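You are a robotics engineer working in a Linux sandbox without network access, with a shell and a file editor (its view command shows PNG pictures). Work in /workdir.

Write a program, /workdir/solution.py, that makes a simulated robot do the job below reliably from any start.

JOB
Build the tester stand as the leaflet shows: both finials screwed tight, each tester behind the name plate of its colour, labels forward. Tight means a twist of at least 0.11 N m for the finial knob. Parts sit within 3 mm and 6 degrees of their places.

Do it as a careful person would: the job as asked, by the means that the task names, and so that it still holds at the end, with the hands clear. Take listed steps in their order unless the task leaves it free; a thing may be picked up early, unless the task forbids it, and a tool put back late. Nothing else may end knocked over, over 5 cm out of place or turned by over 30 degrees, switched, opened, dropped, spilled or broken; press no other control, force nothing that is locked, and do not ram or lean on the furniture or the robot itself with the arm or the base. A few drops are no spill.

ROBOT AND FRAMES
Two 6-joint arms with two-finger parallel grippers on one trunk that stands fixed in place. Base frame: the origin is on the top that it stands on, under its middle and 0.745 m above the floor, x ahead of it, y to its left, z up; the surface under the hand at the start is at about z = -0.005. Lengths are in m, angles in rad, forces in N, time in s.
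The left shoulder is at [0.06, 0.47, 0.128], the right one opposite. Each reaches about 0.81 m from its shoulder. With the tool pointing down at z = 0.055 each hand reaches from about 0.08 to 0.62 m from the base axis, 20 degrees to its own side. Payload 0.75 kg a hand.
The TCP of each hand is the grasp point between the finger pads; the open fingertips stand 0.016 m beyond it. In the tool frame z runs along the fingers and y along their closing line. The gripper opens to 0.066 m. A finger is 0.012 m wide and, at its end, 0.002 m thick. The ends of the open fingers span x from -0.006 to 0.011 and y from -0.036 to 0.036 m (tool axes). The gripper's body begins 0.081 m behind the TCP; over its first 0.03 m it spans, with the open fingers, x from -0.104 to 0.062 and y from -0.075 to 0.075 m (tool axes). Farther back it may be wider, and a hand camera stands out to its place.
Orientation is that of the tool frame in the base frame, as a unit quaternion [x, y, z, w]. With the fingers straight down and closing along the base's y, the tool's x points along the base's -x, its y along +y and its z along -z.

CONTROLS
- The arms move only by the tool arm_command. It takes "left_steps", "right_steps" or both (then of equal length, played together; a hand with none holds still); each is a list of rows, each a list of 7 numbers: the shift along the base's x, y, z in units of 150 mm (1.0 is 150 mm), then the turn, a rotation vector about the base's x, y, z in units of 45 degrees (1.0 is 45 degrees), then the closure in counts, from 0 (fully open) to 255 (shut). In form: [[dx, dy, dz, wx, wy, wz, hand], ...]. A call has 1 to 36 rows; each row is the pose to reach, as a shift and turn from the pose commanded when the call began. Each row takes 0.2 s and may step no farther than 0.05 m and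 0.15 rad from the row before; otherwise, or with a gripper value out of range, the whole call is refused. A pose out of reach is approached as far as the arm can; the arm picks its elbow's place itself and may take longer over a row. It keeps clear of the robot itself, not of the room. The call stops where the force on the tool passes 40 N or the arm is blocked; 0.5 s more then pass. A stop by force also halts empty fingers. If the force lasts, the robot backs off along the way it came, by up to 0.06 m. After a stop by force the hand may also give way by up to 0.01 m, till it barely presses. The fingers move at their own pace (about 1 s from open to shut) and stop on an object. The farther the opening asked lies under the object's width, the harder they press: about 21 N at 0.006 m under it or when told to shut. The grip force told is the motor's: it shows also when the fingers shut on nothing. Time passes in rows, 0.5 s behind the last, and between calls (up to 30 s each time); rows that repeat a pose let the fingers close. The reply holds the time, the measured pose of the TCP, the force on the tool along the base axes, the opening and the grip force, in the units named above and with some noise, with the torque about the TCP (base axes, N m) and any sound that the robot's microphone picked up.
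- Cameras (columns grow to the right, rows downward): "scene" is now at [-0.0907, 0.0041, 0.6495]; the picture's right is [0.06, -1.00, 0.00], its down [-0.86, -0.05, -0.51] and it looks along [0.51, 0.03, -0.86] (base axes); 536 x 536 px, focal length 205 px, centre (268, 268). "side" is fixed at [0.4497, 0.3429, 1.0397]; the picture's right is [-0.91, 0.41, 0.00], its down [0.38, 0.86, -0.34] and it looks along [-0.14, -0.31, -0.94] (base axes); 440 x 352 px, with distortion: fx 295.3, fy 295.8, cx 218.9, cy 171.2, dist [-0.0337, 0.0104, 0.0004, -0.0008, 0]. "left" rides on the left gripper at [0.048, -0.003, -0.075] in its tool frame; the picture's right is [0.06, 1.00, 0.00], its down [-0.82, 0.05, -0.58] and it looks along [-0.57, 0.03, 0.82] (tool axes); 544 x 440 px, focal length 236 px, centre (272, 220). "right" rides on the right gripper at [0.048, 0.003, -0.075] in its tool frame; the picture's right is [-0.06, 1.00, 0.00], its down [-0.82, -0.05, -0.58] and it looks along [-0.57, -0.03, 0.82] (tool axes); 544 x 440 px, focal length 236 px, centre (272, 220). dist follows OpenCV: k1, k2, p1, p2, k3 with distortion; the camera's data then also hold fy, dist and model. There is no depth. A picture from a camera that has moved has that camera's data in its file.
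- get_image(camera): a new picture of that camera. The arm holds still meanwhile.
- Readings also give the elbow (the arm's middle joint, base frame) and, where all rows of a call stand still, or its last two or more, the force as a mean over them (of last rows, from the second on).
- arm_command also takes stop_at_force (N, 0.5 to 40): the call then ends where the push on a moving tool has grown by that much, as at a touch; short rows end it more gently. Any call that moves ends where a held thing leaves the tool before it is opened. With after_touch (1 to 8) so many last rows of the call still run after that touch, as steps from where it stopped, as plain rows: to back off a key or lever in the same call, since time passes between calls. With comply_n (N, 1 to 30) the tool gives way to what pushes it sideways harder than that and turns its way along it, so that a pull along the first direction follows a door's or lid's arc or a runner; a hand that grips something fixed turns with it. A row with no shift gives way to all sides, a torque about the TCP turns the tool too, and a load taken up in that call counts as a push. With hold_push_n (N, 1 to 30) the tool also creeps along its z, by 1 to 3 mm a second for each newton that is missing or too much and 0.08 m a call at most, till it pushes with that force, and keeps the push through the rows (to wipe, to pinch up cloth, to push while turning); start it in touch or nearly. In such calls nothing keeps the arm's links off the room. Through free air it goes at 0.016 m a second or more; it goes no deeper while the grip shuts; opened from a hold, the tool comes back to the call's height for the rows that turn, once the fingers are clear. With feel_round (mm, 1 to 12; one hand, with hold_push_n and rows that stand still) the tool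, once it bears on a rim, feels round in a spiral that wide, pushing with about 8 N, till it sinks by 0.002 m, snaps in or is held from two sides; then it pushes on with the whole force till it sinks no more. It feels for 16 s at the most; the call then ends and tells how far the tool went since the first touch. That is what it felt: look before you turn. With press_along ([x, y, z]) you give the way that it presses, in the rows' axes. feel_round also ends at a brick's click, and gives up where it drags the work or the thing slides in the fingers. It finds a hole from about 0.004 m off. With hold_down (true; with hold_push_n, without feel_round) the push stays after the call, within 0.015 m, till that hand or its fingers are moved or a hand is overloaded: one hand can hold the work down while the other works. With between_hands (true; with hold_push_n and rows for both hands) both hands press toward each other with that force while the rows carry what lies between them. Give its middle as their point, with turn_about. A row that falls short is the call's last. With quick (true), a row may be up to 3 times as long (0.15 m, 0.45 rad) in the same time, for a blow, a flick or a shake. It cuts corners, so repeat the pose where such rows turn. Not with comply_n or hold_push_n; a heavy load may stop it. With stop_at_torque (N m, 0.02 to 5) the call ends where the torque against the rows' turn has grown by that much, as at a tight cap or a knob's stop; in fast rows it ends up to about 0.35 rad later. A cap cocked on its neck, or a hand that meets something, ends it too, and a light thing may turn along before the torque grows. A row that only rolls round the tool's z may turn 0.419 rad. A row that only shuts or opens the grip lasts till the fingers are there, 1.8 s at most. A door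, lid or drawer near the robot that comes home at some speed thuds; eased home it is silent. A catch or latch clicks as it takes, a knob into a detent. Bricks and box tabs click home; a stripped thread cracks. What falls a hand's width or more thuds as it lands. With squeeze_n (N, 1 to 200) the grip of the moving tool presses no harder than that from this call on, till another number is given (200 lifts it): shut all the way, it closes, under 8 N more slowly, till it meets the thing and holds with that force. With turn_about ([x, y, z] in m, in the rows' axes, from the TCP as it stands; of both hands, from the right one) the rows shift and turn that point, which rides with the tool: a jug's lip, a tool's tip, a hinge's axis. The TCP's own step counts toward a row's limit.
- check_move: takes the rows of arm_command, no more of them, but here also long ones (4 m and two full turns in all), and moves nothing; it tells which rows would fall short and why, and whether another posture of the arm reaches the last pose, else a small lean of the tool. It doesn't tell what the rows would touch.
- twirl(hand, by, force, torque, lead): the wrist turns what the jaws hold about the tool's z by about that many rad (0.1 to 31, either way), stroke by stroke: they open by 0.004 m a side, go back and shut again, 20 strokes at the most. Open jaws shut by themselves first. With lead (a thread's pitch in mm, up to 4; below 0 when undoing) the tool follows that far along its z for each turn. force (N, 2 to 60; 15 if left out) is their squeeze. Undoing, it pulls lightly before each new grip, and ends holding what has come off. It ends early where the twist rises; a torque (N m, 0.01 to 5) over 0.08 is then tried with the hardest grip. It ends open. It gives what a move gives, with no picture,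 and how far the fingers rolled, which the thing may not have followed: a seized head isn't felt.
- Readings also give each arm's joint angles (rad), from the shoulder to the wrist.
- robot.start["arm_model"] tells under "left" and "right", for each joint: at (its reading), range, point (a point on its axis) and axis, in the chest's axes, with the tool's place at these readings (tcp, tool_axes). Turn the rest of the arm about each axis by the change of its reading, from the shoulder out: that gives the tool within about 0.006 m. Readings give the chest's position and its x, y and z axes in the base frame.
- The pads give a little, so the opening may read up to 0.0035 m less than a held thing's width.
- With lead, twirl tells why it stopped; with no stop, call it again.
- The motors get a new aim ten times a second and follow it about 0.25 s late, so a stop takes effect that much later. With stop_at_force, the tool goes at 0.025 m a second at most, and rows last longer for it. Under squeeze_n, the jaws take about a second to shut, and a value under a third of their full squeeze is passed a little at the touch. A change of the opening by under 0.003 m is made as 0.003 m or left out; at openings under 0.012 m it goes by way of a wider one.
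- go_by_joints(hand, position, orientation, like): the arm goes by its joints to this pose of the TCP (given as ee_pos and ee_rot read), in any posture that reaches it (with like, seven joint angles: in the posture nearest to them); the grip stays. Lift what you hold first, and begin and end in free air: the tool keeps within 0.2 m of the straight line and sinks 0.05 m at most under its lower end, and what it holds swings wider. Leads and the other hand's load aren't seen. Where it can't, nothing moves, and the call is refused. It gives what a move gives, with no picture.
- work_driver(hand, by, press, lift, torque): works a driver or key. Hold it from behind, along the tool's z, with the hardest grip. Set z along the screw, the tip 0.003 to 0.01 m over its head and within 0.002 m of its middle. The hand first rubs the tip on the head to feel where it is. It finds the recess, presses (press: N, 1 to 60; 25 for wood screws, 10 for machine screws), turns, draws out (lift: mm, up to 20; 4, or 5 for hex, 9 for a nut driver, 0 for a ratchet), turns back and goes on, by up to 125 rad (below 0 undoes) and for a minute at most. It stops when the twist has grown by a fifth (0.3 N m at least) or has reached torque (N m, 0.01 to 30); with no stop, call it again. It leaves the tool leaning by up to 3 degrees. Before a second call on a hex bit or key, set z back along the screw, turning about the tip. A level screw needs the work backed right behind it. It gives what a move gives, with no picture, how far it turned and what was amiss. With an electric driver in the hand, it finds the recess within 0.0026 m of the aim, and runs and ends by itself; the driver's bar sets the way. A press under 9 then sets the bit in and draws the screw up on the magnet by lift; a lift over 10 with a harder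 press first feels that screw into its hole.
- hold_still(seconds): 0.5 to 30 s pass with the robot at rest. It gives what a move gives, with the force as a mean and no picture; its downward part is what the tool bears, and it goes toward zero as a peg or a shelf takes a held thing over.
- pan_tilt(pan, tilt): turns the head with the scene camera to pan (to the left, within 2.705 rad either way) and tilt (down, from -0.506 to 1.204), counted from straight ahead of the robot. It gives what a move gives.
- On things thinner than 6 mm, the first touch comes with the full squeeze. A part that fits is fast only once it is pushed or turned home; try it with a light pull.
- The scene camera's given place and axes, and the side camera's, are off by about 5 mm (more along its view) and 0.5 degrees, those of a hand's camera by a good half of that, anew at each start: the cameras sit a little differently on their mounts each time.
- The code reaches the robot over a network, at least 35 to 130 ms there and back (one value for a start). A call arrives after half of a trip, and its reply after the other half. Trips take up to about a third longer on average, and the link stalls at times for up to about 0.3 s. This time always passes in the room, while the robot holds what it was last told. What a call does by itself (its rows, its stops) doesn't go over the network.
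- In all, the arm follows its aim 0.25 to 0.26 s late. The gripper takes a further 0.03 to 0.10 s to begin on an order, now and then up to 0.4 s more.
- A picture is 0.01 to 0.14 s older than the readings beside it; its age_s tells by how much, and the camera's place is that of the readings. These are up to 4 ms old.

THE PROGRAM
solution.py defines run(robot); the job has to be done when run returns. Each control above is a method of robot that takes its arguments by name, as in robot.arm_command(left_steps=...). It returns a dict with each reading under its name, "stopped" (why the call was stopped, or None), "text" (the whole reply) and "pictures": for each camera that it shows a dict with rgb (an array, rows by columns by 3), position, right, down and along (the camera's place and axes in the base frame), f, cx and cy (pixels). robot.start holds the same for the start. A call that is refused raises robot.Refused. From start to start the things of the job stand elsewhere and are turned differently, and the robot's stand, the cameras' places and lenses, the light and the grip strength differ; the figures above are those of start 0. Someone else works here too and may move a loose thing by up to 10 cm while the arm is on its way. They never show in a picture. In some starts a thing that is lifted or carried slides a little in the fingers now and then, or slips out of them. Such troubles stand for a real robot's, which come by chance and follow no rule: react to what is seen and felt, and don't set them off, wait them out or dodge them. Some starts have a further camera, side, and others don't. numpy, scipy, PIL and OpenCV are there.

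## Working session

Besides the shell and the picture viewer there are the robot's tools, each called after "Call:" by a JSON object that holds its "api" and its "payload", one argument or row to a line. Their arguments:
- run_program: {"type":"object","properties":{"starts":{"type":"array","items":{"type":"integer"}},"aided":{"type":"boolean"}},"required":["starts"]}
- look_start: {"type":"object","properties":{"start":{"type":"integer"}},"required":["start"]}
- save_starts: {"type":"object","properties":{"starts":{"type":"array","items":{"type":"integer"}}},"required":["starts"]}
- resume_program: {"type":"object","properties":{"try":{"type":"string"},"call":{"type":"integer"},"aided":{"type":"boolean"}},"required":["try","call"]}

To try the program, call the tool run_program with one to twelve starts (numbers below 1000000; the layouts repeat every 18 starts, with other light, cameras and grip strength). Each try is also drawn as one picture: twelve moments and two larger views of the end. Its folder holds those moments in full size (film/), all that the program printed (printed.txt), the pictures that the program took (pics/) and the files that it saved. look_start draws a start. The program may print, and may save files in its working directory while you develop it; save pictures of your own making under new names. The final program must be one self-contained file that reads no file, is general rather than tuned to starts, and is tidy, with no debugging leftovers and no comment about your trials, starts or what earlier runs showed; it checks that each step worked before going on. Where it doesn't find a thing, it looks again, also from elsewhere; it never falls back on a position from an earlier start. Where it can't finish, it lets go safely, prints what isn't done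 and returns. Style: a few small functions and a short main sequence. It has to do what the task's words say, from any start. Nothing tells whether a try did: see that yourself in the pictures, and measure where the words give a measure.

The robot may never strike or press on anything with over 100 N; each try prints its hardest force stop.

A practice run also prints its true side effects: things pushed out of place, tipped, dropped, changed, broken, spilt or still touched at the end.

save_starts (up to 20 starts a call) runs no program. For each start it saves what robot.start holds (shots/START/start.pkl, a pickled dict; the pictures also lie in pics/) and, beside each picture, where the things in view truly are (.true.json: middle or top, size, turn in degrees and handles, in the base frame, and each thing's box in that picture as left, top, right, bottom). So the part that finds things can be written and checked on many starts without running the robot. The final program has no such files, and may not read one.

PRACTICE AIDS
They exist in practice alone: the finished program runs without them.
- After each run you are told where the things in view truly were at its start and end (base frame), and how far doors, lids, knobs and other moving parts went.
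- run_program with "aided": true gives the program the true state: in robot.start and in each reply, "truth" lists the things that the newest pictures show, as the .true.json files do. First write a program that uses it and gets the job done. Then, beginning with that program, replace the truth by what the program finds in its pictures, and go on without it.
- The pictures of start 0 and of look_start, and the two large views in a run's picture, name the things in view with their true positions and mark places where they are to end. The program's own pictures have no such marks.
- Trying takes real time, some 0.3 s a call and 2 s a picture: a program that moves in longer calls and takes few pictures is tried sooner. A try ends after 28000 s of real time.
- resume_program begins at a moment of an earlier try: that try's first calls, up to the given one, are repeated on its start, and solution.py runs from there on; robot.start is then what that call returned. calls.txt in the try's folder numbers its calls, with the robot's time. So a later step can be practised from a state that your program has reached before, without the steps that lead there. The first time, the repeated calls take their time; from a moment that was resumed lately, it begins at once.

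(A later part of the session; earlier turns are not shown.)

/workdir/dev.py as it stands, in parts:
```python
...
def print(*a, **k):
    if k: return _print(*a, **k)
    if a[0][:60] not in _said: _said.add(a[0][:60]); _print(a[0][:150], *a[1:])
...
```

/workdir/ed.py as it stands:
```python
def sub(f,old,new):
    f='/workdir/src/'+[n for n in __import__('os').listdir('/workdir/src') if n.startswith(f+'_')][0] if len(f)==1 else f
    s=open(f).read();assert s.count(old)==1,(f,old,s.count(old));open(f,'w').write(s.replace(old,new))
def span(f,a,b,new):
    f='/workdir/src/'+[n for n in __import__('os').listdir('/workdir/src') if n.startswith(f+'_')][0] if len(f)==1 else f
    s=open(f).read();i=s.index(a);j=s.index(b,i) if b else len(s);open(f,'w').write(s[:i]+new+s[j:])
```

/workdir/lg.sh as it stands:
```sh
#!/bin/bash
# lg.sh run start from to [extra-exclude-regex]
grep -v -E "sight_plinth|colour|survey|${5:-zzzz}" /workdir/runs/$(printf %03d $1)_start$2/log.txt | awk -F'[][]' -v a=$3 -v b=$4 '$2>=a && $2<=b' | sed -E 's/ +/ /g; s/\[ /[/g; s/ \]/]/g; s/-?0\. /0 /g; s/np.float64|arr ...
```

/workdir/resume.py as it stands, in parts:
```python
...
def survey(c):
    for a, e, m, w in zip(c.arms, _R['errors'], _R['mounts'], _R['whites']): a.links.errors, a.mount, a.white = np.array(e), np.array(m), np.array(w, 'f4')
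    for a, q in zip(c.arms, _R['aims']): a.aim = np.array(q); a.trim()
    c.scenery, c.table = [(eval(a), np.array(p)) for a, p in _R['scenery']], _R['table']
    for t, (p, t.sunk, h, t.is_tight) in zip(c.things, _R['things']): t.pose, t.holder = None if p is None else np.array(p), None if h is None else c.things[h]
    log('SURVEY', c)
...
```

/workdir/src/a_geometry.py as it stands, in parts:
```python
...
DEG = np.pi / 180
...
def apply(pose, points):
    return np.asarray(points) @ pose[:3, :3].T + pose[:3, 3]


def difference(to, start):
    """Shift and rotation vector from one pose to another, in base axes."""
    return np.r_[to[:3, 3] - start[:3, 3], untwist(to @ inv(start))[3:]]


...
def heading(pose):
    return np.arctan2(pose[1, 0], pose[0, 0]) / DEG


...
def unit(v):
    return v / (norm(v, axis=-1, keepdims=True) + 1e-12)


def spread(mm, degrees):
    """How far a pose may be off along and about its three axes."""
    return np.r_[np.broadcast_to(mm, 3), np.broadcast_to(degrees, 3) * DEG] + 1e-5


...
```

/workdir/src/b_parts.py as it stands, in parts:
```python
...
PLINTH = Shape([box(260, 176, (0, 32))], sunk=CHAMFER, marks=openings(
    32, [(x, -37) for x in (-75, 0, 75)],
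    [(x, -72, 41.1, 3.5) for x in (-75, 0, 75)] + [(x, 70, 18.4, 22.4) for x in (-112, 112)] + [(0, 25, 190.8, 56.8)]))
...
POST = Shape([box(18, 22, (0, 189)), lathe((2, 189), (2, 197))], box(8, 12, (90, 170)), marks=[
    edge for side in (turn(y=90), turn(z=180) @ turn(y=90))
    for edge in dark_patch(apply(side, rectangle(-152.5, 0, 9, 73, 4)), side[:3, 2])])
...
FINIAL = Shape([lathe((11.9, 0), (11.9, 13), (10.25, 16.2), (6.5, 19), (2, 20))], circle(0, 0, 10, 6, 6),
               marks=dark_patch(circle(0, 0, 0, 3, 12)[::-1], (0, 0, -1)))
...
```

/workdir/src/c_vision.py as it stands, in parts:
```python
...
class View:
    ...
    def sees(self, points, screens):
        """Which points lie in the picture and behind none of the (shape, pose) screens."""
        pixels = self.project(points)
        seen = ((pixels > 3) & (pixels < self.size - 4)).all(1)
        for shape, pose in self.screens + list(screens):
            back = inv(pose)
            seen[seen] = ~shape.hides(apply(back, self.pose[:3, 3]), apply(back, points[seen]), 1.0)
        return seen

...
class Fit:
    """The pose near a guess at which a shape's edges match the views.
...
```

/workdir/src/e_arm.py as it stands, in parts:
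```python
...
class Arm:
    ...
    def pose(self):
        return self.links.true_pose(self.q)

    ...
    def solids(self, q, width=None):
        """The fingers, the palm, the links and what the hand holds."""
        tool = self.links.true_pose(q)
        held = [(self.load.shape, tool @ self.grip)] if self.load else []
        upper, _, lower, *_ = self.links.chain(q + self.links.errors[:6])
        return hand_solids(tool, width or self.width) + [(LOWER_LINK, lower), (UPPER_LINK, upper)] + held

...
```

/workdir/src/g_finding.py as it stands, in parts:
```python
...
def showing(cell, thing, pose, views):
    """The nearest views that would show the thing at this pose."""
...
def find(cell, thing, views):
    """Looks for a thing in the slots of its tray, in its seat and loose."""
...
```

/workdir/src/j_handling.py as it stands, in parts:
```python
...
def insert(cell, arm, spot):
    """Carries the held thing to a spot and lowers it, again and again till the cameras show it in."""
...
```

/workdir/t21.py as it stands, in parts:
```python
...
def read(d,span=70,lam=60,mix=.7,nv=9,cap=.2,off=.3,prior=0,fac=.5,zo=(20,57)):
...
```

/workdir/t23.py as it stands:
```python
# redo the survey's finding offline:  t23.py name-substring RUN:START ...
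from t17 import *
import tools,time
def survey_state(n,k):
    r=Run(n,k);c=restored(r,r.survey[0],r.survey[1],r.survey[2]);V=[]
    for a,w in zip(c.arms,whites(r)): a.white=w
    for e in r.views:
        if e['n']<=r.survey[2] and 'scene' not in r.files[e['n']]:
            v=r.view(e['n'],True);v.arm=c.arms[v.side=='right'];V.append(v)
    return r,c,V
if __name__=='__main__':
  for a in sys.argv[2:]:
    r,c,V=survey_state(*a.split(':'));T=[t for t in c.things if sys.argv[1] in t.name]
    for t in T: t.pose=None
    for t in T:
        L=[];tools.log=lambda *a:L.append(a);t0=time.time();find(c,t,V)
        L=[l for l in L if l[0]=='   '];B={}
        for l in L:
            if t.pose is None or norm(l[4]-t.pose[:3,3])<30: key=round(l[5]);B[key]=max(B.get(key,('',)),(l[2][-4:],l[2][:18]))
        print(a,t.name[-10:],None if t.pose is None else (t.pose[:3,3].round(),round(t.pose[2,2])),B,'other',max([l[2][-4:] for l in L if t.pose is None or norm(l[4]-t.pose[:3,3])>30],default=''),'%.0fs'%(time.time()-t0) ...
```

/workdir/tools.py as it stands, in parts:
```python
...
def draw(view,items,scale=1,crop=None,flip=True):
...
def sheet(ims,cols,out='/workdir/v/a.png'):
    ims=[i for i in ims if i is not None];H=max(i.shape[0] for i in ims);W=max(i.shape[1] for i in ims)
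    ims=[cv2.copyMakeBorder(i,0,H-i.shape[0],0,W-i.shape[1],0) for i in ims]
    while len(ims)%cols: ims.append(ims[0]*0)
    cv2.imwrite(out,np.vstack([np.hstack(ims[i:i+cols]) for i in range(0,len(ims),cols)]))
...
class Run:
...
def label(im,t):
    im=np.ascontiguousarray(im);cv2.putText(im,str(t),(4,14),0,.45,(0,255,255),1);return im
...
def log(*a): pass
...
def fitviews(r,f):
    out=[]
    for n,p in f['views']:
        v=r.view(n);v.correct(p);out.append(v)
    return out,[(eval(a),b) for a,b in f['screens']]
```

```bash
cd /workdir && cat > /tmp/t.py <<'EOF'
import sys;sys.path.insert(0,'/workdir')
from t23 import *
ims=[]
for a in ('18:1','18:5'):
    r,c,V=survey_state(*a.split(':'));t=c.finials[1];t.pose=None;find(c,t,V)
    N=showing(c,t,t.pose,V);row=[]
    for v in N:
        f=Fit(FINIAL,t.pose,[v],spread([3,3,0],0),c.solids(t));print(v.n,round(f.quality,2),f.count,f.pose[:3,3])
        row.append(label(draw(v,[(FINIAL,t.pose,c.solids(t))],8,280),v.n))
    ims+=row[:4]+[row[0]*0]*(4-len(row))
sheet(ims,4)
EOF
python3 /tmp/t.py
```

```text
46 0.31 11 [ 200.7  -451.27    2.22]
48 0.38 12 [ 199.79 -451.41    2.22]
50 0.28 12 [ 200.31 -451.76    2.22]
47 0.48 13 [ 266.19 -408.1    10.47]
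49 0.42 13 [ 265.89 -406.54   10.48]
41 0.25 4 [ 266.78 -408.99   10.47]
51 0.31 12 [ 266.53 -407.99   10.47]
```

View /workdir/v/a.png

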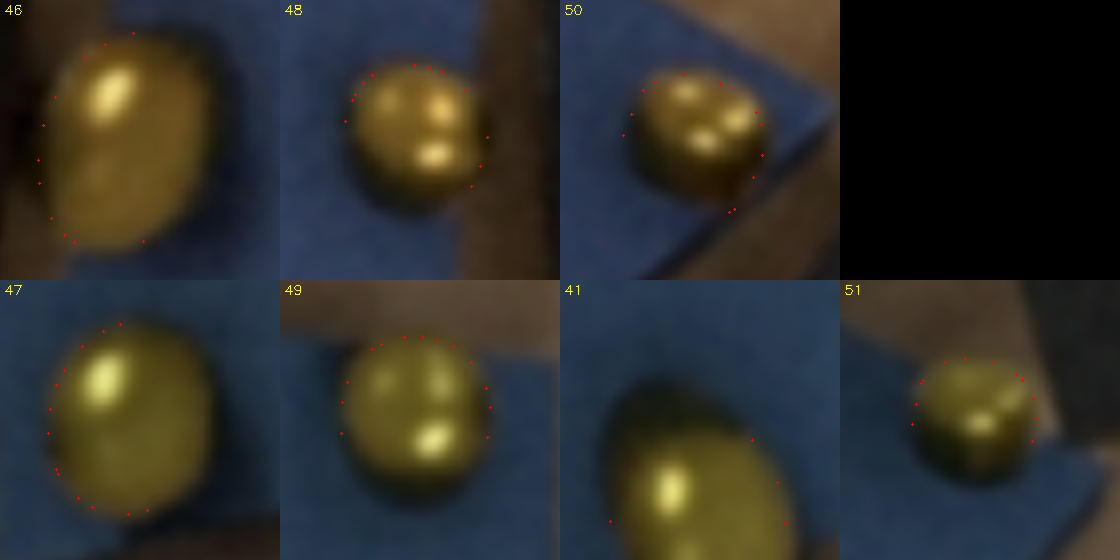

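```bash
cd /workdir && cat > /tmp/e.py <<'EOF'
import sys;sys.path.insert(0,'/workdir')
from ed import *
sub('c','''        for shape, pose in self.screens + list(screens):
            back = inv(pose)
''','''        points = points + 2.5 * unit(self.pose[:3, 3] - points)
        for shape, pose in self.screens + list(screens):
            back = inv(pose)
''')
EOF
python3 /tmp/e.py; python3 t23.py finial 18:1 18:3 18:5 | cut -c1-200; python3 t23.py er 18:3 | cut -c1-200;python3 t23.py plate 18:3 | cut -c1-200; python3 t23.py cup 18:0 18:1 18:3 18:5 | cut -c1-200; python3 -c "
from tools import *
for a in [(18,0),(18,1),(18,3),(18,5),(13,4),(13,14)]:
    r=Run(*a);m=dict(r.survey[1])[\"MATS['right']\"];print(a,[apply(inv(m),p[:3,3]).round() for n,s,p,*_ in r.survey[0] if s=='FINIAL'])
"; grep -n TROUBLE runs/018_start3/log.txt runs/018_start1/log.txt | cut -c1-170 | head -40
```

```text
18:1  left post (array([ 174., -265.,    9.]), -1) {-1: ('0.87', 'colour 0.98 q 0.68'), 1: ('0.66', 'colour 0.98 q 0.66'), 0: ('0.43', 'colour 0.98 q 0.55')} other 0.56 7s
18:1 right post (array([ 200., -451.,    4.]), 1) {1: ('0.56', 'colour 0.97 q 0.56'), -1: ('0.37', 'colour 0.97 q 0.52'), 0: ('0.45', 'colour 0.97 q 0.57')} other 0.27 8s
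18:3  left post (array([ 244., -121.,    4.]), 1) {1: ('0.70', 'colour 0.95 q 0.70'), -1: ('0.49', 'colour 0.98 q 0.63'), 0: ('0.44', 'colour 0.98 q 0.56')} other 0.65 7s
18:3 right post (array([ 258., -333.,    3.]), 1) {1: ('0.65', 'colour 0.96 q 0.65'), -1: ('0.45', 'colour 0.98 q 0.60'), 0: ('0.46', 'colour 0.98 q 0.58')} other 0.43 7s
18:5  left post (array([ 296., -149.,   18.]), -1) {-1: ('0.91', 'colour 0.98 q 0.71'), 1: ('0.72', 'colour 0.98 q 0.72'), 0: ('0.50', 'colour 0.98 q 0.62')} other 0.70 7s
18:5 right post (array([ 266., -408.,   12.]), 1) {1: ('0.70', 'colour 0.98 q 0.70'), -1: ('0.46', 'colour 0.98 q 0.60'), 0: ('0.48', 'colour 0.98 q 0.60')} other 0.48 7s
18:3 riser (array([364., 369.,   4.]), 1) {1: ('0.81', 'colour 0.78 q 0.81')} other 0.32 25s
18:3 eader card (array([436., 377.,  -7.]), 1) {1: ('0.86', 'colour 0.97 q 0.86')} other 0.04 0s
18:3 mber plate (array([297., 289.,  -6.]), 1) {1: ('0.68', 'colour 0.90 q 0.68')} other 0.14 0s
18:3 lue tester (array([ 376., -214.,    4.]), 1) {1: ('0.47', 'colour 0.65 q 0.47')} other 0.16 4s
18:3 lotter cup (array([ 329., -358.,   -8.]), 1) {1: ('0.48', 'colour 0.71 q 0.48')} other 0.19 3s
18:3 ple tester (array([ 307., -182.,    4.]), 1) {1: ('0.58', 'colour 0.57 q 0.58')} other 0.13 4s
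18:3 ber tester (array([ 321., -281.,    5.]), 1) {1: ('0.61', 'colour 0.80 q 0.61')} other 0.21 4s
18:3 ink tester (array([ 368., -140.,    4.]), 1) {1: ('0.57', 'colour 0.61 q 0.57')} other 0.00 4s
18:3 een tester (array([ 405., -317.,    5.]), 1) {1: ('0.53', 'colour 0.61 q 0.53')} other 0.03 4s
18:3 rple plate (array([290., 361.,  -6.]), 1) {1: ('0.58', 'colour 0.85 q 0.58')} other 0.01 0s
18:3 blue plate (array([221., 393.,  -6.]), 1) {1: ('0.50', 'colour 0.64 q 0.50')} other 0.00 0s
18:3 reen plate (array([282., 433.,  -6.]), 1) {1: ('0.52', 'colour 0.71 q 0.52')} other 0.01 0s
18:3 pink plate (array([230., 314.,  -6.]), 1) {1: ('0.66', 'colour 0.97 q 0.66')} other 0.00 0s
18:3 mber plate (array([297., 289.,  -6.]), 1) {1: ('0.68', 'colour 0.90 q 0.68')} other 0.14 0s
18:0 lotter cup (array([ 439., -316.,    8.]), 0) {0: ('0.67', 'colour 0.98 q 0.67')} other 0.42 23s
18:1 lotter cup (array([ 422., -412.,    4.]), 1) {1: ('0.59', 'colour 0.76 q 0.59')} other 0.29 4s
18:3 lotter cup (array([ 329., -358.,   -8.]), 1) {1: ('0.48', 'colour 0.71 q 0.48')} other 0.25 4s
18:5 lotter cup (array([ 494., -302.,    9.]), 0) {0: ('0.64', 'colour 0.98 q 0.64')} other 0.48 24s
(18, 0) [array([ 6., 80., 15.]), array([  -2., -127.,   15.])]
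(18, 1) [array([-104., -161.,   20.]), array([  79., -120.,   16.])]
(18, 3) [array([-106.,  -96.,   15.]), array([ 106., -106.,   13.])]
(18, 5) [array([-150.,  -49.,    7.]), array([ 113., -104.,   19.])]
(13, 4) [array([ -89., -104.,   14.]), array([120., -69.,  30.])]
(13, 14) [array([ -94., -102.,   14.]), array([103., -64.,  14.])]
runs/018_start3/log.txt:345:[102] TROUBLE the left arm did not get there (stopped in row 9 (left hand): the held thing left the tool; the commanded pose is now the measur
runs/018_start3/log.txt:405:[157] TROUBLE the left arm did not get there (stopped in row 2 (left hand): the held thing left the tool; the commanded pose is now the measur
runs/018_start3/log.txt:480:[211] TROUBLE the left arm did not get there (stopped in row 7 (left hand): the held thing left the tool; the commanded pose is now the measur
runs/018_start3/log.txt:533:[265] TROUBLE the left arm did not get there (stopped in row 6 (left hand): the held thing left the tool; the commanded pose is now the measur
runs/018_start3/log.txt:803:[583] TROUBLE the finial of the right post does not get tight ['persist', 'persist', 'bring', 'transfer', 'screw_tight']
runs/018_start3/log.txt:923:[643] TROUBLE the finial of the right post does not get tight ['persist', 'persist', 'bring', 'transfer', 'screw_tight']
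runs/018_start3/log.txt:981:[697] TROUBLE the finial of the right post does not get tight ['persist', 'persist', 'bring', 'transfer', 'screw_tight']
runs/018_start3/log.txt:1028:[756] TROUBLE the finial of the right post does not get tight ['persist', 'persist', 'bring', 'transfer', 'screw_tight']
runs/018_start3/log.txt:1030:[758] TROUBLE the right arm did not get there (out of reach) ['persist', 'clear_hands', 'let_go', 'slide', 'follow']
runs/018_start3/log.txt:1031:[758] TROUBLE the finial of the right post could not be put in its place ['run', 'run', 'build', 'persist', 'persist']
runs/018_start3/log.txt:1290:[1100] TROUBLE the blotter cup is not where it should be ['persist', 'persist', 'bring', 'transfer', 'check_resting']
runs/018_start3/log.txt:1485:[1320] TROUBLE dev: skipped parts ['<module>', 'run', 'run', 'build', 'persist']
runs/018_start1/log.txt:286:[64] TROUBLE the right arm did not get there (stopped in row 20 (right hand): the held thing left the tool; the commanded pose is now the meas
runs/018_start1/log.txt:336:[115] TROUBLE the right arm did not get there (stopped in row 4 (right hand): the held thing left the tool; the commanded pose is now the meas
runs/018_start1/log.txt:385:[165] TROUBLE the right arm did not get there (stopped in row 3 (right hand): the held thing left the tool; the commanded pose is now the meas
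runs/018_start1/log.txt:606:[466] TROUBLE the left post does not go in ['persist', 'persist', 'bring', 'transfer', 'insert']
runs/018_start1/log.txt:753:[649] TROUBLE no hand can bring the finial of the left post to its place ['build', 'persist', 'persist', 'bring', 'plan']
runs/018_start1/log.txt:792:[682] TROUBLE no hand can bring the finial of the left post to its place ['build', 'persist', 'persist', 'bring', 'plan']
runs/018_start1/log.txt:831:[715] TROUBLE no hand can bring the finial of the left post to its place ['build', 'persist', 'persist', 'bring', 'plan']
runs/018_start1/log.txt:870:[747] TROUBLE no hand can bring the finial of the left post to its place ['build', 'persist', 'persist', 'bring', 'plan']
runs/018_start1/log.txt:909:[779] TROUBLE no hand can bring the finial of the left post to its place ['build', 'persist', 'persist', 'bring', 'plan']
runs/018_start1/log.txt:910:[779] TROUBLE the finial of the left post could not be put in its place ['run', 'run', 'build', 'persist', 'persist']
runs/018_start1/log.txt:1222:[1223] TROUBLE no hand can bring the amber plate to its place ['build', 'persist', 'persist', 'bring', 'plan']
runs/018_start1/log.txt:1413:[1419] TROUBLE the amber tester does not come right ['run', 'build', 'persist', 'persist', 'bring']
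runs/018_start1/log.txt:1491:[1468] TROUBLE the amber tester does not come right ['run', 'build', 'persist', 'persist', 'bring']
runs/018_start1/log.txt:1631:[1615] TROUBLE dev: skipped parts ['<module>', 'run', 'run', 'build', 'persist']
```

```bash
cd /workdir && W=150 ./lg.sh 18 3 1085 1100 "sink"; grep -B3 "TROUBLE the blotter" runs/018_start3/log.txt | cut -c1-150; W=150 ./lg.sh 18 1 260 520 "sink|fit " | head -70
```

```text
[1086] hover [-0.22 0.6 15.49 0.32 -0.03 0.14]
[1095] fit 668 track PLINTH q 0.56 n 15 [-1.71 -1.34 -1.02 0 0 -0.25]
[1095] fit 669 align PLINTH q 0.84 n 237 [-1.91 0.3 -0.67 -0.07 0.04 -0.06]
[1095] fit 670 track RISER q 0.50 n 246 [-0.69 0.02 0.01 0 0 0.]
[1095] HELD blotter cup | blotter cup [-1.3 33.6 76.] tilt 2 err [-0.2 -1.3 -0.9] yaw err -85.7
[1095] down blotter cup aside 1.7 above -2.9 [1.65 0.14 -2.99 0.26 0.17 0.39]
[1100] fit 673 track PLINTH q 0.68 n 46 [-2.13 -0.94 -1.05 0 0 -0.08]
[1100] fit 674 align PLINTH q 0.83 n 217 [0.21 1.03 0.16 -0.11 0.03 0.01]
[1100] fit 675 track RISER q 0.58 n 286 [2.12 -0.93 -0.03 0 0 0.]
[1100] fit 676 confirm CUP q 0.37 n 277 [-0.73 1.72 -0.14 -0.83 -0.13 0.09]
[1100] TROUBLE the blotter cup is not where it should be ['persist', 'persist', 'bring', 'transfer', 'check_resting']
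[1100] fit 675 track RISER q 0.58 n 286 moved [ 2.12 -0.93 -0.03 -0.    0.    0.  ]
[1100] fit 676 confirm CUP q 0.37 n 277 moved [-0.73  1.72 -0.14 -0.83 -0.13  0.09]
[1100]     blotter cup colour 0.93 q 0.37 2 [232.94  57.23  37.22] 1.0
[1100] TROUBLE the blotter cup is not where it should be ['persist', 'persist', 'bring', 'transfer', 'check_resting']
[260] plinth slide [0 4. 0 0 0 0.] 159 159
[260] plan plinth 2 2 0.05
[260] move right ((0, -12.5, 28), -10, 18, 180) 0.03 0.05 [146.9 -73.72 -11.1] 1.0
[268] at grip [-0.52 -0.05 0.99 -0.19 -0.33 0.08]
[269] gripped plinth 19.7 [-0.89 1.37 0.93 0.23 -0.43 -0.15]
[271] slid [-1.1 -4.19 -0.11 0 0 0.4] [0 0 1.44 -0.92 0.28 -0.] 18.7 [0.1, 3.0, -13.4]
[273] slid [-1.87 -3.29 -0.11 0 0 0.] [0 0 5.25 -0.74 0.23 -0.] 18.7 [0.8, 1.0, -11.3]
[275] slid [-1.86 -2.41 -0.11 0 0 -0.22] [0 0 8.54 -0.42 0.19 -0.] 18.7 [-1.4, -5.9, -9.6]
[280] plan riser 22 30 0.1
[280] move left ((0, 0, 27), -20, 56, 180) 0.04 0.1 [171.89 -78.01 13.74] 1.0
[283] SEEN riser | riser [-263.8 217.9 16.] tilt 0 err [-0.7 -1.5 -0.2] yaw err 0.2
[289] at grip [-0.52 -0.31 0.69 0.03 -0.25 -0.31]
[290] gripped riser 55.8 [-0.63 -0.53 0.28 -0.23 -0.3 -0.22]
[296] HELD riser | riser [-2. 29.9 57.] tilt 2 err [-0.7 1. -0.6] yaw err 0.5
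[303] hover [0.24 0.04 7.39 -0.05 -0.65 -0.03]
[310] HELD riser | riser [8.1 25.3 31.] tilt 2 err [-0.4 0.8 -0.6] yaw err 0.1
[310] down riser aside 8.5 above 7.2 [0.76 -8.46 3.41 -2.23 0.15 0.09]
[313] HELD riser | riser [11.1 25.4 55.] tilt 2 err [-0.8 0.7 -0.1] yaw err 0.0
[318] hover [0.54 0.24 10.1 -0.34 -0.07 -0.21]
[325] HELD riser | riser [0.1 25. 27.] tilt 0 err [0.1 1. -0.1] yaw err 0.1
[325] down riser aside 1.1 above 0.1 [1.04 -0.26 -0.09 -0.12 0 0.1]
[330] SEEN riser | riser [0.1 25. 27.] tilt 0 err [0.1 0.8 0.] yaw err 0.1
[330] plan left post 28 54 0.05
[330] move right ((0, 0, 150), 15, 22, 0) 0.03 0.05 [219.81 31.98 -5.09] 1.0
[335] SEEN left post | display post [231. 290.2 87.] tilt 0 err [-1.6 3.3 -0.2] yaw err 0.2
[341] at grip [-0.53 0.21 0.64 0.21 -0.36 -0.15]
[342] gripped left post 21.4 [-0.54 0.08 0.51 0.45 -0.26 -0.]
[349] HELD left post | display post [-107.4 68.3 137.] tilt 4 err [-1.9 0.1 0.4] yaw err 1.4
[356] hover [0.85 -0.64 30 -0.12 -0.1 -0.23]
[362] HELD left post | display post [-111.5 70.2 112.] tilt 0 err [-1.1 -0.5 0.8] yaw err 3.1
[362] down left post aside 0.7 above 24.4 [-0.7 0.09 24.29 -0.31 0.2 1.08]
[365] HELD left post | display post [-111.5 69.2 142.] tilt 0 err [-2.1 -0.1 0.4] yaw err 3.1
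[370] hover [0.15 -0.04 27.79 -0.21 0.06 0.29]
[376] HELD left post | display post [-111.5 70.2 112.] tilt 0 err [-1.5 -0.6 1.] yaw err 4.2
[376] down left post aside 1.0 above 24.5 [-0.58 0.84 24.5 -0.12 0.09 1.18]
[379] HELD left post | display post [-112.6 72.1 147.] tilt 1 err [-1.1 -0.3 0.6] yaw err 3.5
[384] hover [0.25 -0.46 29.63 -0.28 -0.34 0.31]
[390] HELD left post | display post [-111.5 70.2 113.] tilt 0 err [-1.7 -0.3 0.1] yaw err 4.4
[390] down left post aside 0.9 above 24.6 [-0.49 0.78 24.56 -0.25 0.2 0.37]
[393] HELD left post | display post [-111.6 71.2 142.] tilt 1 err [-2.4 -1. 0.6] yaw err 4.3
[399] hover [-0.12 0.42 30.44 -0.12 0.39 -0.15]
[405] HELD left post | display post [-113.5 71.1 113.] tilt 1 err [-2.7 -1.1 0.4] yaw err 4.1
[405] down left post aside 1.8 above 25.2 [-0.69 1.71 24.89 -1.47 0.47 0.1]
[408] HELD left post | display post [-115.5 70 140.] tilt 1 err [-1.9 -0.7 1.] yaw err 3.8
[412] hover [-0.24 -0.46 29.92 -0.01 0.01 -0.26]
[418] HELD left post | display post [-112.5 70.1 113.] tilt 0 err [-2.1 -0.4 0.5] yaw err 4.5
[418] down left post aside 1.8 above 25.1 [-0.39 1.77 25.02 -0.48 0.14 0.46]
[421] HELD left post | display post [-113.5 71.1 138.] tilt 1 err [-1.6 -1. 1.] yaw err 4.1
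[428] hover [1.08 -1.7 29.1 -0.14 -0.27 -0.07]
[434] HELD left post | display post [-110.6 72.2 115.] tilt 1 err [-1.5 -1.1 0.3] yaw err 4.5
[434] down left post aside 2.2 above 27.0 [1.54 -1.57 26.79 -0.95 -0.24 -0.47]
[437] HELD left post | display post [-110.6 73.2 143.] tilt 1 err [-2.1 -0.6 0.5] yaw err 4.1
[445] hover [1.98 -1.68 27.12 -0.18 -0.81 0.07]
[451] HELD left post | display post [-113.5 70.1 113.] tilt 1 err [-1.4 -1. 0.5] yaw err 4.2
[451] down left post aside 1.2 above 25.3 [-0.36 1.13 25.06 -1.07 -0.27 0.22]
[454] HELD left post | display post [-114.5 71. 142.] tilt 1 err [-1.7 0 1.] yaw err 4.0
[459] hover [0.26 -0.04 28.49 0.47 0 -0.06]
[465] HELD left post | display post [-111.6 71.2 113.] tilt 0 err [-1.9 -0.9 0.5] yaw err 5.2
[465] down left post aside 0.7 above 25.1 [-0.1 0.67 25. -0.44 0.21 0.2]
[466] TROUBLE the left post does not go in ['persist', 'persist', 'bring', 'transfer', 'insert']
[470] HELD left post | display post [230.1 288.2 131.] tilt 4 err [0 1.8 1.2] yaw err 4.1
[478] hover [0.76 0.39 11. 0.26 -0.32 -0.17]
[482] HELD left post | display post [231. 291.2 94.] tilt 0 err [0.3 1.7 0.8] yaw err 4.0
[482] down left post aside 1.4 above 7.9 [0.69 -1.19 7.89 0.06 -0.09 -0.08]
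[484] HELD left post | display post [230 291.2 125.] tilt 1 err [0 2.2 0.3] yaw err 4.6
[489] hover [-0.28 0.26 13.8 0.4 0.03 0.08]
[495] HELD left post | display post [233. 290.3 87.] tilt 1 err [-0.7 2.3 0.5] yaw err 3.6
[495] down left post aside 1.2 above 0.8 [0.43 -1.17 0.69 0.69 -0.19 0.45]
```

```bash
cd /workdir && W=150 ./lg.sh 18 1 342 380 "sink"; python3 - <<'EOF'
from tools import *
r=Run(18,1);ims=[]
for n in (349,376):
    i=[i for i,f in enumerate(r.fits) if f['n']==n and f['shape']=='POST'][0];f=r.fits[i];print(f['quality'],difference(f['pose'],f['guess'])/spread(1,1),r.fits[i+1]['quality'])
    V,S=fitviews(r,f)
    ims+=[draw(v,[(POST,f['pose'],S),(PLINTH,[g for g in r.fits if g['n']<=n and g['shape']=='PLINTH' and g['who']=='track'][-1]['pose'],[s for s in S if s[0] is not PLINTH]+[(POST,f['pose'])])],1.3) for v in V]
sheet(ims,2)
EOF
```

```text
[342] gripped left post 21.4 [-0.54 0.08 0.51 0.45 -0.26 -0.]
[349] fit 289 track PLINTH q 0.81 n 94 [0.58 -0.26 0.03 0 0 0.06]
[349] fit 290 align PLINTH q 0.67 n 158 [-0.03 0.02 2.22 -0.12 0.06 -0.01]
[349] HELD left post | display post [-107.4 68.3 137.] tilt 4 err [-1.9 0.1 0.4] yaw err 1.4
[356] hover [0.85 -0.64 30 -0.12 -0.1 -0.23]
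[362] fit 293 track PLINTH q 0.80 n 77 [0.01 0.05 0 0 0 -0.16]
[362] fit 294 align PLINTH q 0.68 n 154 [0.01 0.39 2.21 -0.12 0.08 0.]
[362] HELD left post | display post [-111.5 70.2 112.] tilt 0 err [-1.1 -0.5 0.8] yaw err 3.1
[362] down left post aside 0.7 above 24.4 [-0.7 0.09 24.29 -0.31 0.2 1.08]
[365] fit 297 track PLINTH q 0.79 n 70 [0.29 -0.26 -0.2 0 0 0.14]
[365] fit 298 align PLINTH q 0.67 n 165 [-0.33 0.24 2.34 -0.13 0.09 -0.04]
[365] HELD left post | display post [-111.5 69.2 142.] tilt 0 err [-2.1 -0.1 0.4] yaw err 3.1
[370] hover [0.15 -0.04 27.79 -0.21 0.06 0.29]
[376] fit 301 track PLINTH q 0.79 n 69 [-0.26 0.4 0.01 0 0 -0.11]
[376] fit 302 align PLINTH q 0.66 n 139 [-0.04 0.18 2.31 -0.11 0.14 0.]
[376] HELD left post | display post [-111.5 70.2 112.] tilt 0 err [-1.5 -0.6 1.] yaw err 4.2
[376] down left post aside 1.0 above 24.5 [-0.58 0.84 24.5 -0.12 0.09 1.18]
[379] fit 305 track PLINTH q 0.80 n 64 [0.44 -0.12 -0.01 0 0 0.19]
[379] fit 306 align PLINTH q 0.69 n 165 [-0.41 0.09 2.33 -0.12 0.1 -0.06]
[379] HELD left post | display post [-112.6 72.1 147.] tilt 1 err [-1.1 -0.3 0.6] yaw err 3.5
0.6642552 [-0.76 -0.33  0.1  -0.13  0.26  1.3 ] 0.67051405
0.6473246 [-0.84 -2.18  0.49 -0.87  0.41  0.65] 0.64849067
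```

View /workdir/v/a.png

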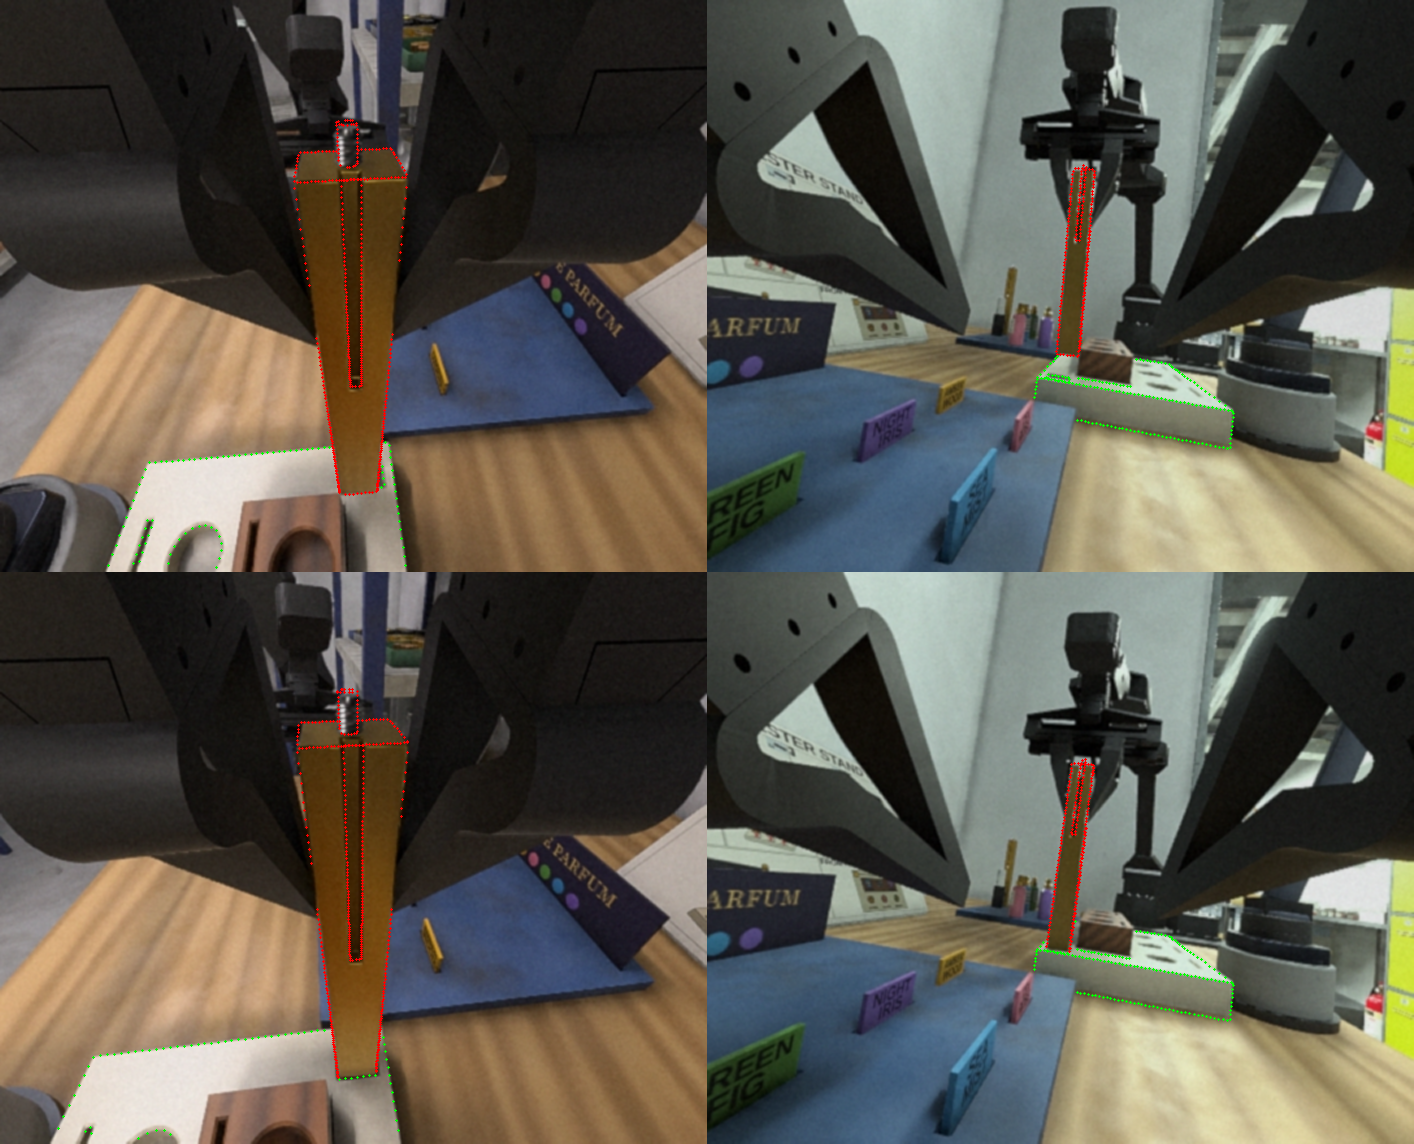

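```bash
cd /workdir && cat > t24.py <<'EOF'
from tools import *
from collections import defaultdict
S=defaultdict(list)
for k in sys.argv[2:]:
    r=Run(sys.argv[1],k);last=''
    L=open(r.dir+'/log.txt').read().split('\n')
    for i,l in enumerate(L):
        if 'HELD' in l:
            m=int(l[1:l.index(']')]);err=float(l.split('yaw err')[1]);nm=l.split('| ')[1].split(' [')[0]
            if nm in('tester','blotter cup'): continue
            fs=[f for f in r.fits if f['n']==m and f['who']=='<genexpr>'];f=fs[0] if fs[1]['quality']<fs[0]['quality']+.06 else fs[1]
            y=f['frame'][:3,1];d=(np.arctan2(y[1],y[0])/DEG-heading(f['pose'])+45)%90-45;err=(err+45)%90-45
            tilt=np.arcsin(y@f['pose'][:3,2])/DEG
            S[nm,'down' in L[i+1]].append((err,err+d,tilt,apply(inv(f['frame'])@f['pose'],(0,0,{'display post':150}.get(nm,25)))[1]))
for k,v in sorted(S.items()): v=np.array(v);print(k,len(v),'mean',v.mean(0),'rms',np.sqrt((v**2).mean(0)),'max',abs(v).max(0))
EOF
python3 t24.py 18 0 1 3 5
```

```text
('display post', False) 18 mean [ 1.96 -0.06 -0.3   0.18] rms [2.87 0.53 0.61 0.29] max [4.6  1.03 1.35 0.57]
('display post', True) 18 mean [ 2.37  0.04 -0.42  0.21] rms [3.19 0.64 0.67 0.32] max [5.2  1.36 1.5  0.67]
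('header card', False) 4 mean [ 0.07  0.18 -0.4   0.37] rms [0.17 0.22 0.65 0.54] max [0.3  0.34 1.27 0.89]
('header card', True) 4 mean [-0.03  0.03 -0.39  0.12] rms [0.09 0.17 0.79 0.2 ] max [0.1  0.28 1.32 0.33]
('name plate', False) 31 mean [ 0.08  0.16  0.1  -0.12] rms [0.44 0.62 0.49 0.94] max [1.1  1.52 1.45 3.06]
('name plate', True) 31 mean [ 0.03  0.06  0.08 -0.16] rms [0.5  0.64 0.62 1.05] max [1.6  1.65 1.64 3.18]
('riser', False) 6 mean [-0.25 -0.26  0.01  0.01] rms [0.56 0.58 0.58 0.41] max [0.9  1.04 1.17 0.67]
('riser', True) 6 mean [-0.1  -0.05 -0.1  -0.02] rms [0.31 0.45 0.84 0.34] max [0.7  0.91 1.41 0.59]
```

```bash
cd /workdir && for n in 19 20; do W=150 ./lg.sh $n 5 0 300 | grep -E "pulled|lifted"; done; W=150 ./lg.sh 21 5 0 135 "PLINTH" | head -70
```

```text
[0] SURVEY missing [] finials [(([292., -165., 18.]), (-1.0)), (([129., -229., -2.]), (1.0))]
[0] plan finial of the right post 10 2 0.1
[0] move right ((0, 0, 13), 0, 24, 0) 0.04 0.1 [243.82 -123.52 193.04] 1.0
[2] fit 0 confirm FINIAL q 0.64 n 49 [0.18 -2.37 0.19 -0.4 0.12 0.]
[8] at grip [-0.89 0 0.79 0.23 0.59 0.03]
[9] gripped finial of the right post 23.5 [-0.79 -0.53 -0.02 0.03 0.71 0.04]
[16] fit 3 track POST q 0.56 n 205 [0.14 -0.45 0 -0.05 -0.02 0.]
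[20] hover [-0.05 0.09 4.26 -0.02 -0.62 0.09] [-0.22 0.41 22.66]
[27] fit 8 track POST q 0.57 n 203 [0.02 -0.03 0 0.2 -0.03 -0.]
[27] pulled [-1.77 -4.23 202.14] [-8.55 1.14 5.61] [4.0, 6.5, 2.5]
[32] fit 11 track POST q 0.58 n 201 [-0.22 0.02 0 -0.19 0.14 0.]
[35] hover [-0.31 -0.17 4.73 0.04 -0.11 0.28] [-0.16 0.42 22.24]
[42] fit 16 track POST q 0.54 n 210 [0.19 0.21 0 -0.12 -1.23 0.]
[42] pulled [-0.56 0.15 196.94] [-4.31 -1.27 0.05] [6.3, 8.2, -1.3]
[48] fit 18 track POST q 0.36 n 61 [0.45 -0.43 0.01 0.51 0.43 0.01]
[54] stroke 2.8 0.09 [4.44 -0.71 21.25] 23.8
[59] fit 20 track POST q 0.39 n 60 [0.24 -0.37 0 0.38 0.56 0.]
[63] stroke 2.8 0.12 [0.29 1.85 22.55] 24.0
[68] fit 22 track POST q 0.37 n 60 [-0.01 -0.23 0 0.31 0.84 0.]
[73] stroke 2.8 0.08 [4.33 -1.2 22.42] 23.5
[78] fit 24 track POST q 0.41 n 59 [0.45 -0.49 0.01 0.54 0.34 0.01]
[83] stroke 2.8 0.1 [0.5 0.57 21.08] 23.8
[88] fit 26 track POST q 0.41 n 65 [0.44 -0.46 0.01 0.5 0.39 0.01]
[93] stroke 2.8 0.11 [-0.21 0.16 19.79] 24.0
[98] fit 28 track POST q 0.37 n 60 [-0.01 -0.16 0 0.98 0.51 0.01]
[103] REPLY arm_command stopped in row 19 (right hand): the torque grew by the amount asked; the commanded pose is now the measured one []
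[103] stroke 2.55 -0.22 [4.17 -1.16 22.02] 23.5
[108] fit 30 track POST q 0.39 n 52 [-0.02 -0.1 0 0.46 0.74 0.01]
[122] twists [0.24 0.38 0.54 0.4 0.34 0.27 0.21 0.18 0.19 0.32] [0.05 0.05 0.09 0.06 0.06 0.04 0.01] [2.44 -2.99 22.6] 23.5
[126] fit 32 track POST q 0.35 n 64 [-0.09 -0.15 0 0.18 0.72 0.]
```

```bash
cd /workdir && for k in 0 1 3; do echo == $k; W=170 ./lg.sh 18 $k 50 300 "fit |STOCK|sink|plan " | grep -E "plinth|slid|TROUBLE|12.5" | sed 's/; the commanded.*//' | head -24; done
```

```text
== 0
[264] TROUBLE the left post is not where it was ['transfer', 'insert', 'sighted_goal', 'check_held', 'look']
[266] TROUBLE the right arm did not get there (stopped in row 14 (right hand): the held thing left the tool
== 1
[51] plinth slide [-192. 24. 0 0 0 0.] 165 1043
[51] move right ((0, -12.5, 28), -10, 18, 180) 0.03 0.05 [154.89 -80.32 -11.21] 1.0
[59] gripped plinth 19.0 [-0.35 2.01 0.06 0.23 0 0.04]
[61] slid [-1.96 -2.06 0 0 0 0.51] [0 0 0.21 -0.75 0.56 -0.] 18.7 [-0.2, 1.0, -12.4]
[63] slid [5.51 -7.15 0 0 0 -1.02] [0 0 1.95 -1.47 -0.04 -0.] 18.7 [7.2, 7.4, -10.1]
[64] TROUBLE the right arm did not get there (stopped in row 20 (right hand): the held thing left the tool
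[102] plinth slide [-16. 8. 0 0 0 0.] 169 203
[102] move right ((0, -12.5, 28), -10, 18, 180) 0.03 0.05 [149.28 -80.38 -10.5] 1.0
[110] gripped plinth 20.4 [-1.1 -0.11 0.87 0.38 -0.39 -0.18]
[112] slid [-1.34 -4.68 -0.71 0 0 0.42] [0 0 3.77 -1.09 0.41 -0.] 18.5 [0.2, 1.2, -12.7]
[114] slid [0.35 -2.26 -0.71 0 0 -0.03] [0 0 9.68 -0.62 -0.05 0.] 18.5 [-0.6, -5.5, -10.7]
[115] TROUBLE the right arm did not get there (stopped in row 4 (right hand): the held thing left the tool
[151] plinth slide [-8. 8. 0 0 0 0.] 162 187
[151] move right ((0, -12.5, 28), -10, 18, 180) 0.03 0.05 [147.3 -76.99 -10.25] 1.0
[160] gripped plinth 20.4 [-1.18 -0.3 0.29 -0.1 0.2 -0.63]
[162] slid [-1.75 -4.06 -0.96 0 0 -0.] [0 0 3.75 -0.82 0.32 -0.] 18.5 [1.3, 3.5, -13.5]
[164] slid [-2.74 -0.77 -0.96 0 0 -0.34] [0 0 11.18 -0.15 0.12 -0.] 18.5 [0.6, -7.6, -8.5]
[165] TROUBLE the right arm did not get there (stopped in row 3 (right hand): the held thing left the tool
[201] plinth slide [0 4. 0 0 0 0.] 167 168
[201] move right ((0, -12.5, 28), -10, 18, 180) 0.03 0.05 [148.77 -76.26 -10.31] 1.0
[210] gripped plinth 20.4 [-1.06 -0.42 0.4 0.43 0.17 -0.01]
[212] slid [-1.39 -4.28 -0.9 0 0 0.6] [0 0 2.54 -0.9 0.26 -0.] 18.7 [-0.1, 3.8, -12.0]
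[214] slid [-1.95 -4.16 -0.9 0 0 -0.78] [0 0 5.01 -0.64 0.24 -0.] 18.5 [-1.2, -2.4, -11.7]
[216] slid [-2.33 -3.5 -0.9 0 0 -0.41] [0 0 8.82 -0.49 0.25 -0.] 18.5 [-2.0, -5.2, -10.5]
== 3
[88] plinth slide [-120 -4. 0 0 0 29.98] 59 859
[88] move left ((0, -12.5, 28), -10, 18, 0) 0.03 0.05 [199.78 64.57 -10.53] 1.0
[97] gripped plinth 19.0 [-1.65 -1.1 0.87 -0.34 0.37 -0.04]
[99] slid [-2.22 1.18 0.03 0 0 -0.53] [0 0 0.09 0.68 0.52 -0.] 18.7 [1.2, -0.4, -10.8]
[101] slid [5.9 4.39 0.03 0 0 -1.45] [0 0 2.09 0.91 -0.17 0.] 19.0 [8.5, -8.0, -7.1]
[102] TROUBLE the left arm did not get there (stopped in row 9 (left hand): the held thing left the tool
[143] plinth slide [-72. -8. 0 0 0 17.99] 54 365
[143] move left ((0, -12.5, 28), -10, 18, 0) 0.03 0.05 [203.27 64.25 -10.33] 1.0
[152] gripped plinth 19.8 [-0.81 -0.32 0.8 -0.26 0.22 0.74]
[154] slid [-1.29 2.67 -0.17 0 0 -0.54] [0 0 1.76 0.48 0.53 -0.] 18.7 [0.8, -2.3, -10.6]
[156] slid [4.75 2.58 -0.17 0 0 0.29] [0 0 4.16 0.51 -0.49 -0.] 18.7 [5.4, -8.2, -9.4]
[157] TROUBLE the left arm did not get there (stopped in row 2 (left hand): the held thing left the tool
[197] plinth slide [-56. -8. 0 0 0 11.99] 52 204
[197] move left ((0, -12.5, 28), -10, 18, 0) 0.03 0.05 [199.95 63.95 -10.3] 1.0
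[206] gripped plinth 20.3 [-0.86 -0.21 0.93 -0.03 -0.19 -0.04]
[208] slid [-0.42 3.42 -0.2 0 0 -0.92] [0 0 3. 0.67 0.79 -0.] 18.7 [-2.0, 2.6, -10.8]
[210] slid [5.99 4. -0.2 0 0 -0.53] [0 0 5.72 1.01 -0.36 0.] 17.5 [2.4, 3.4, -7.3]
[211] TROUBLE the left arm did not get there (stopped in row 7 (left hand): the held thing left the tool
[254] plinth slide [-56. -20 0 0 0 11.99] 50 112
[254] move left ((0, -12.5, 28), -10, 18, 0) 0.03 0.05 [184.84 53.57 -10.16] 1.0
[262] gripped plinth 20.0 [-0.56 0.43 0.76 -0.53 0.7 0.32]
[264] slid [-1.27 3.75 -0.34 0 0 -0.66] [0 0 3. 0.73 0.46 0.] 18.7 [-1.4, 0.0, -10.7]
[265] TROUBLE the left arm did not get there (stopped in row 6 (left hand): the held thing left the tool
[300] plinth slide [-32. -12. 0 0 0 6.] 49 52
```

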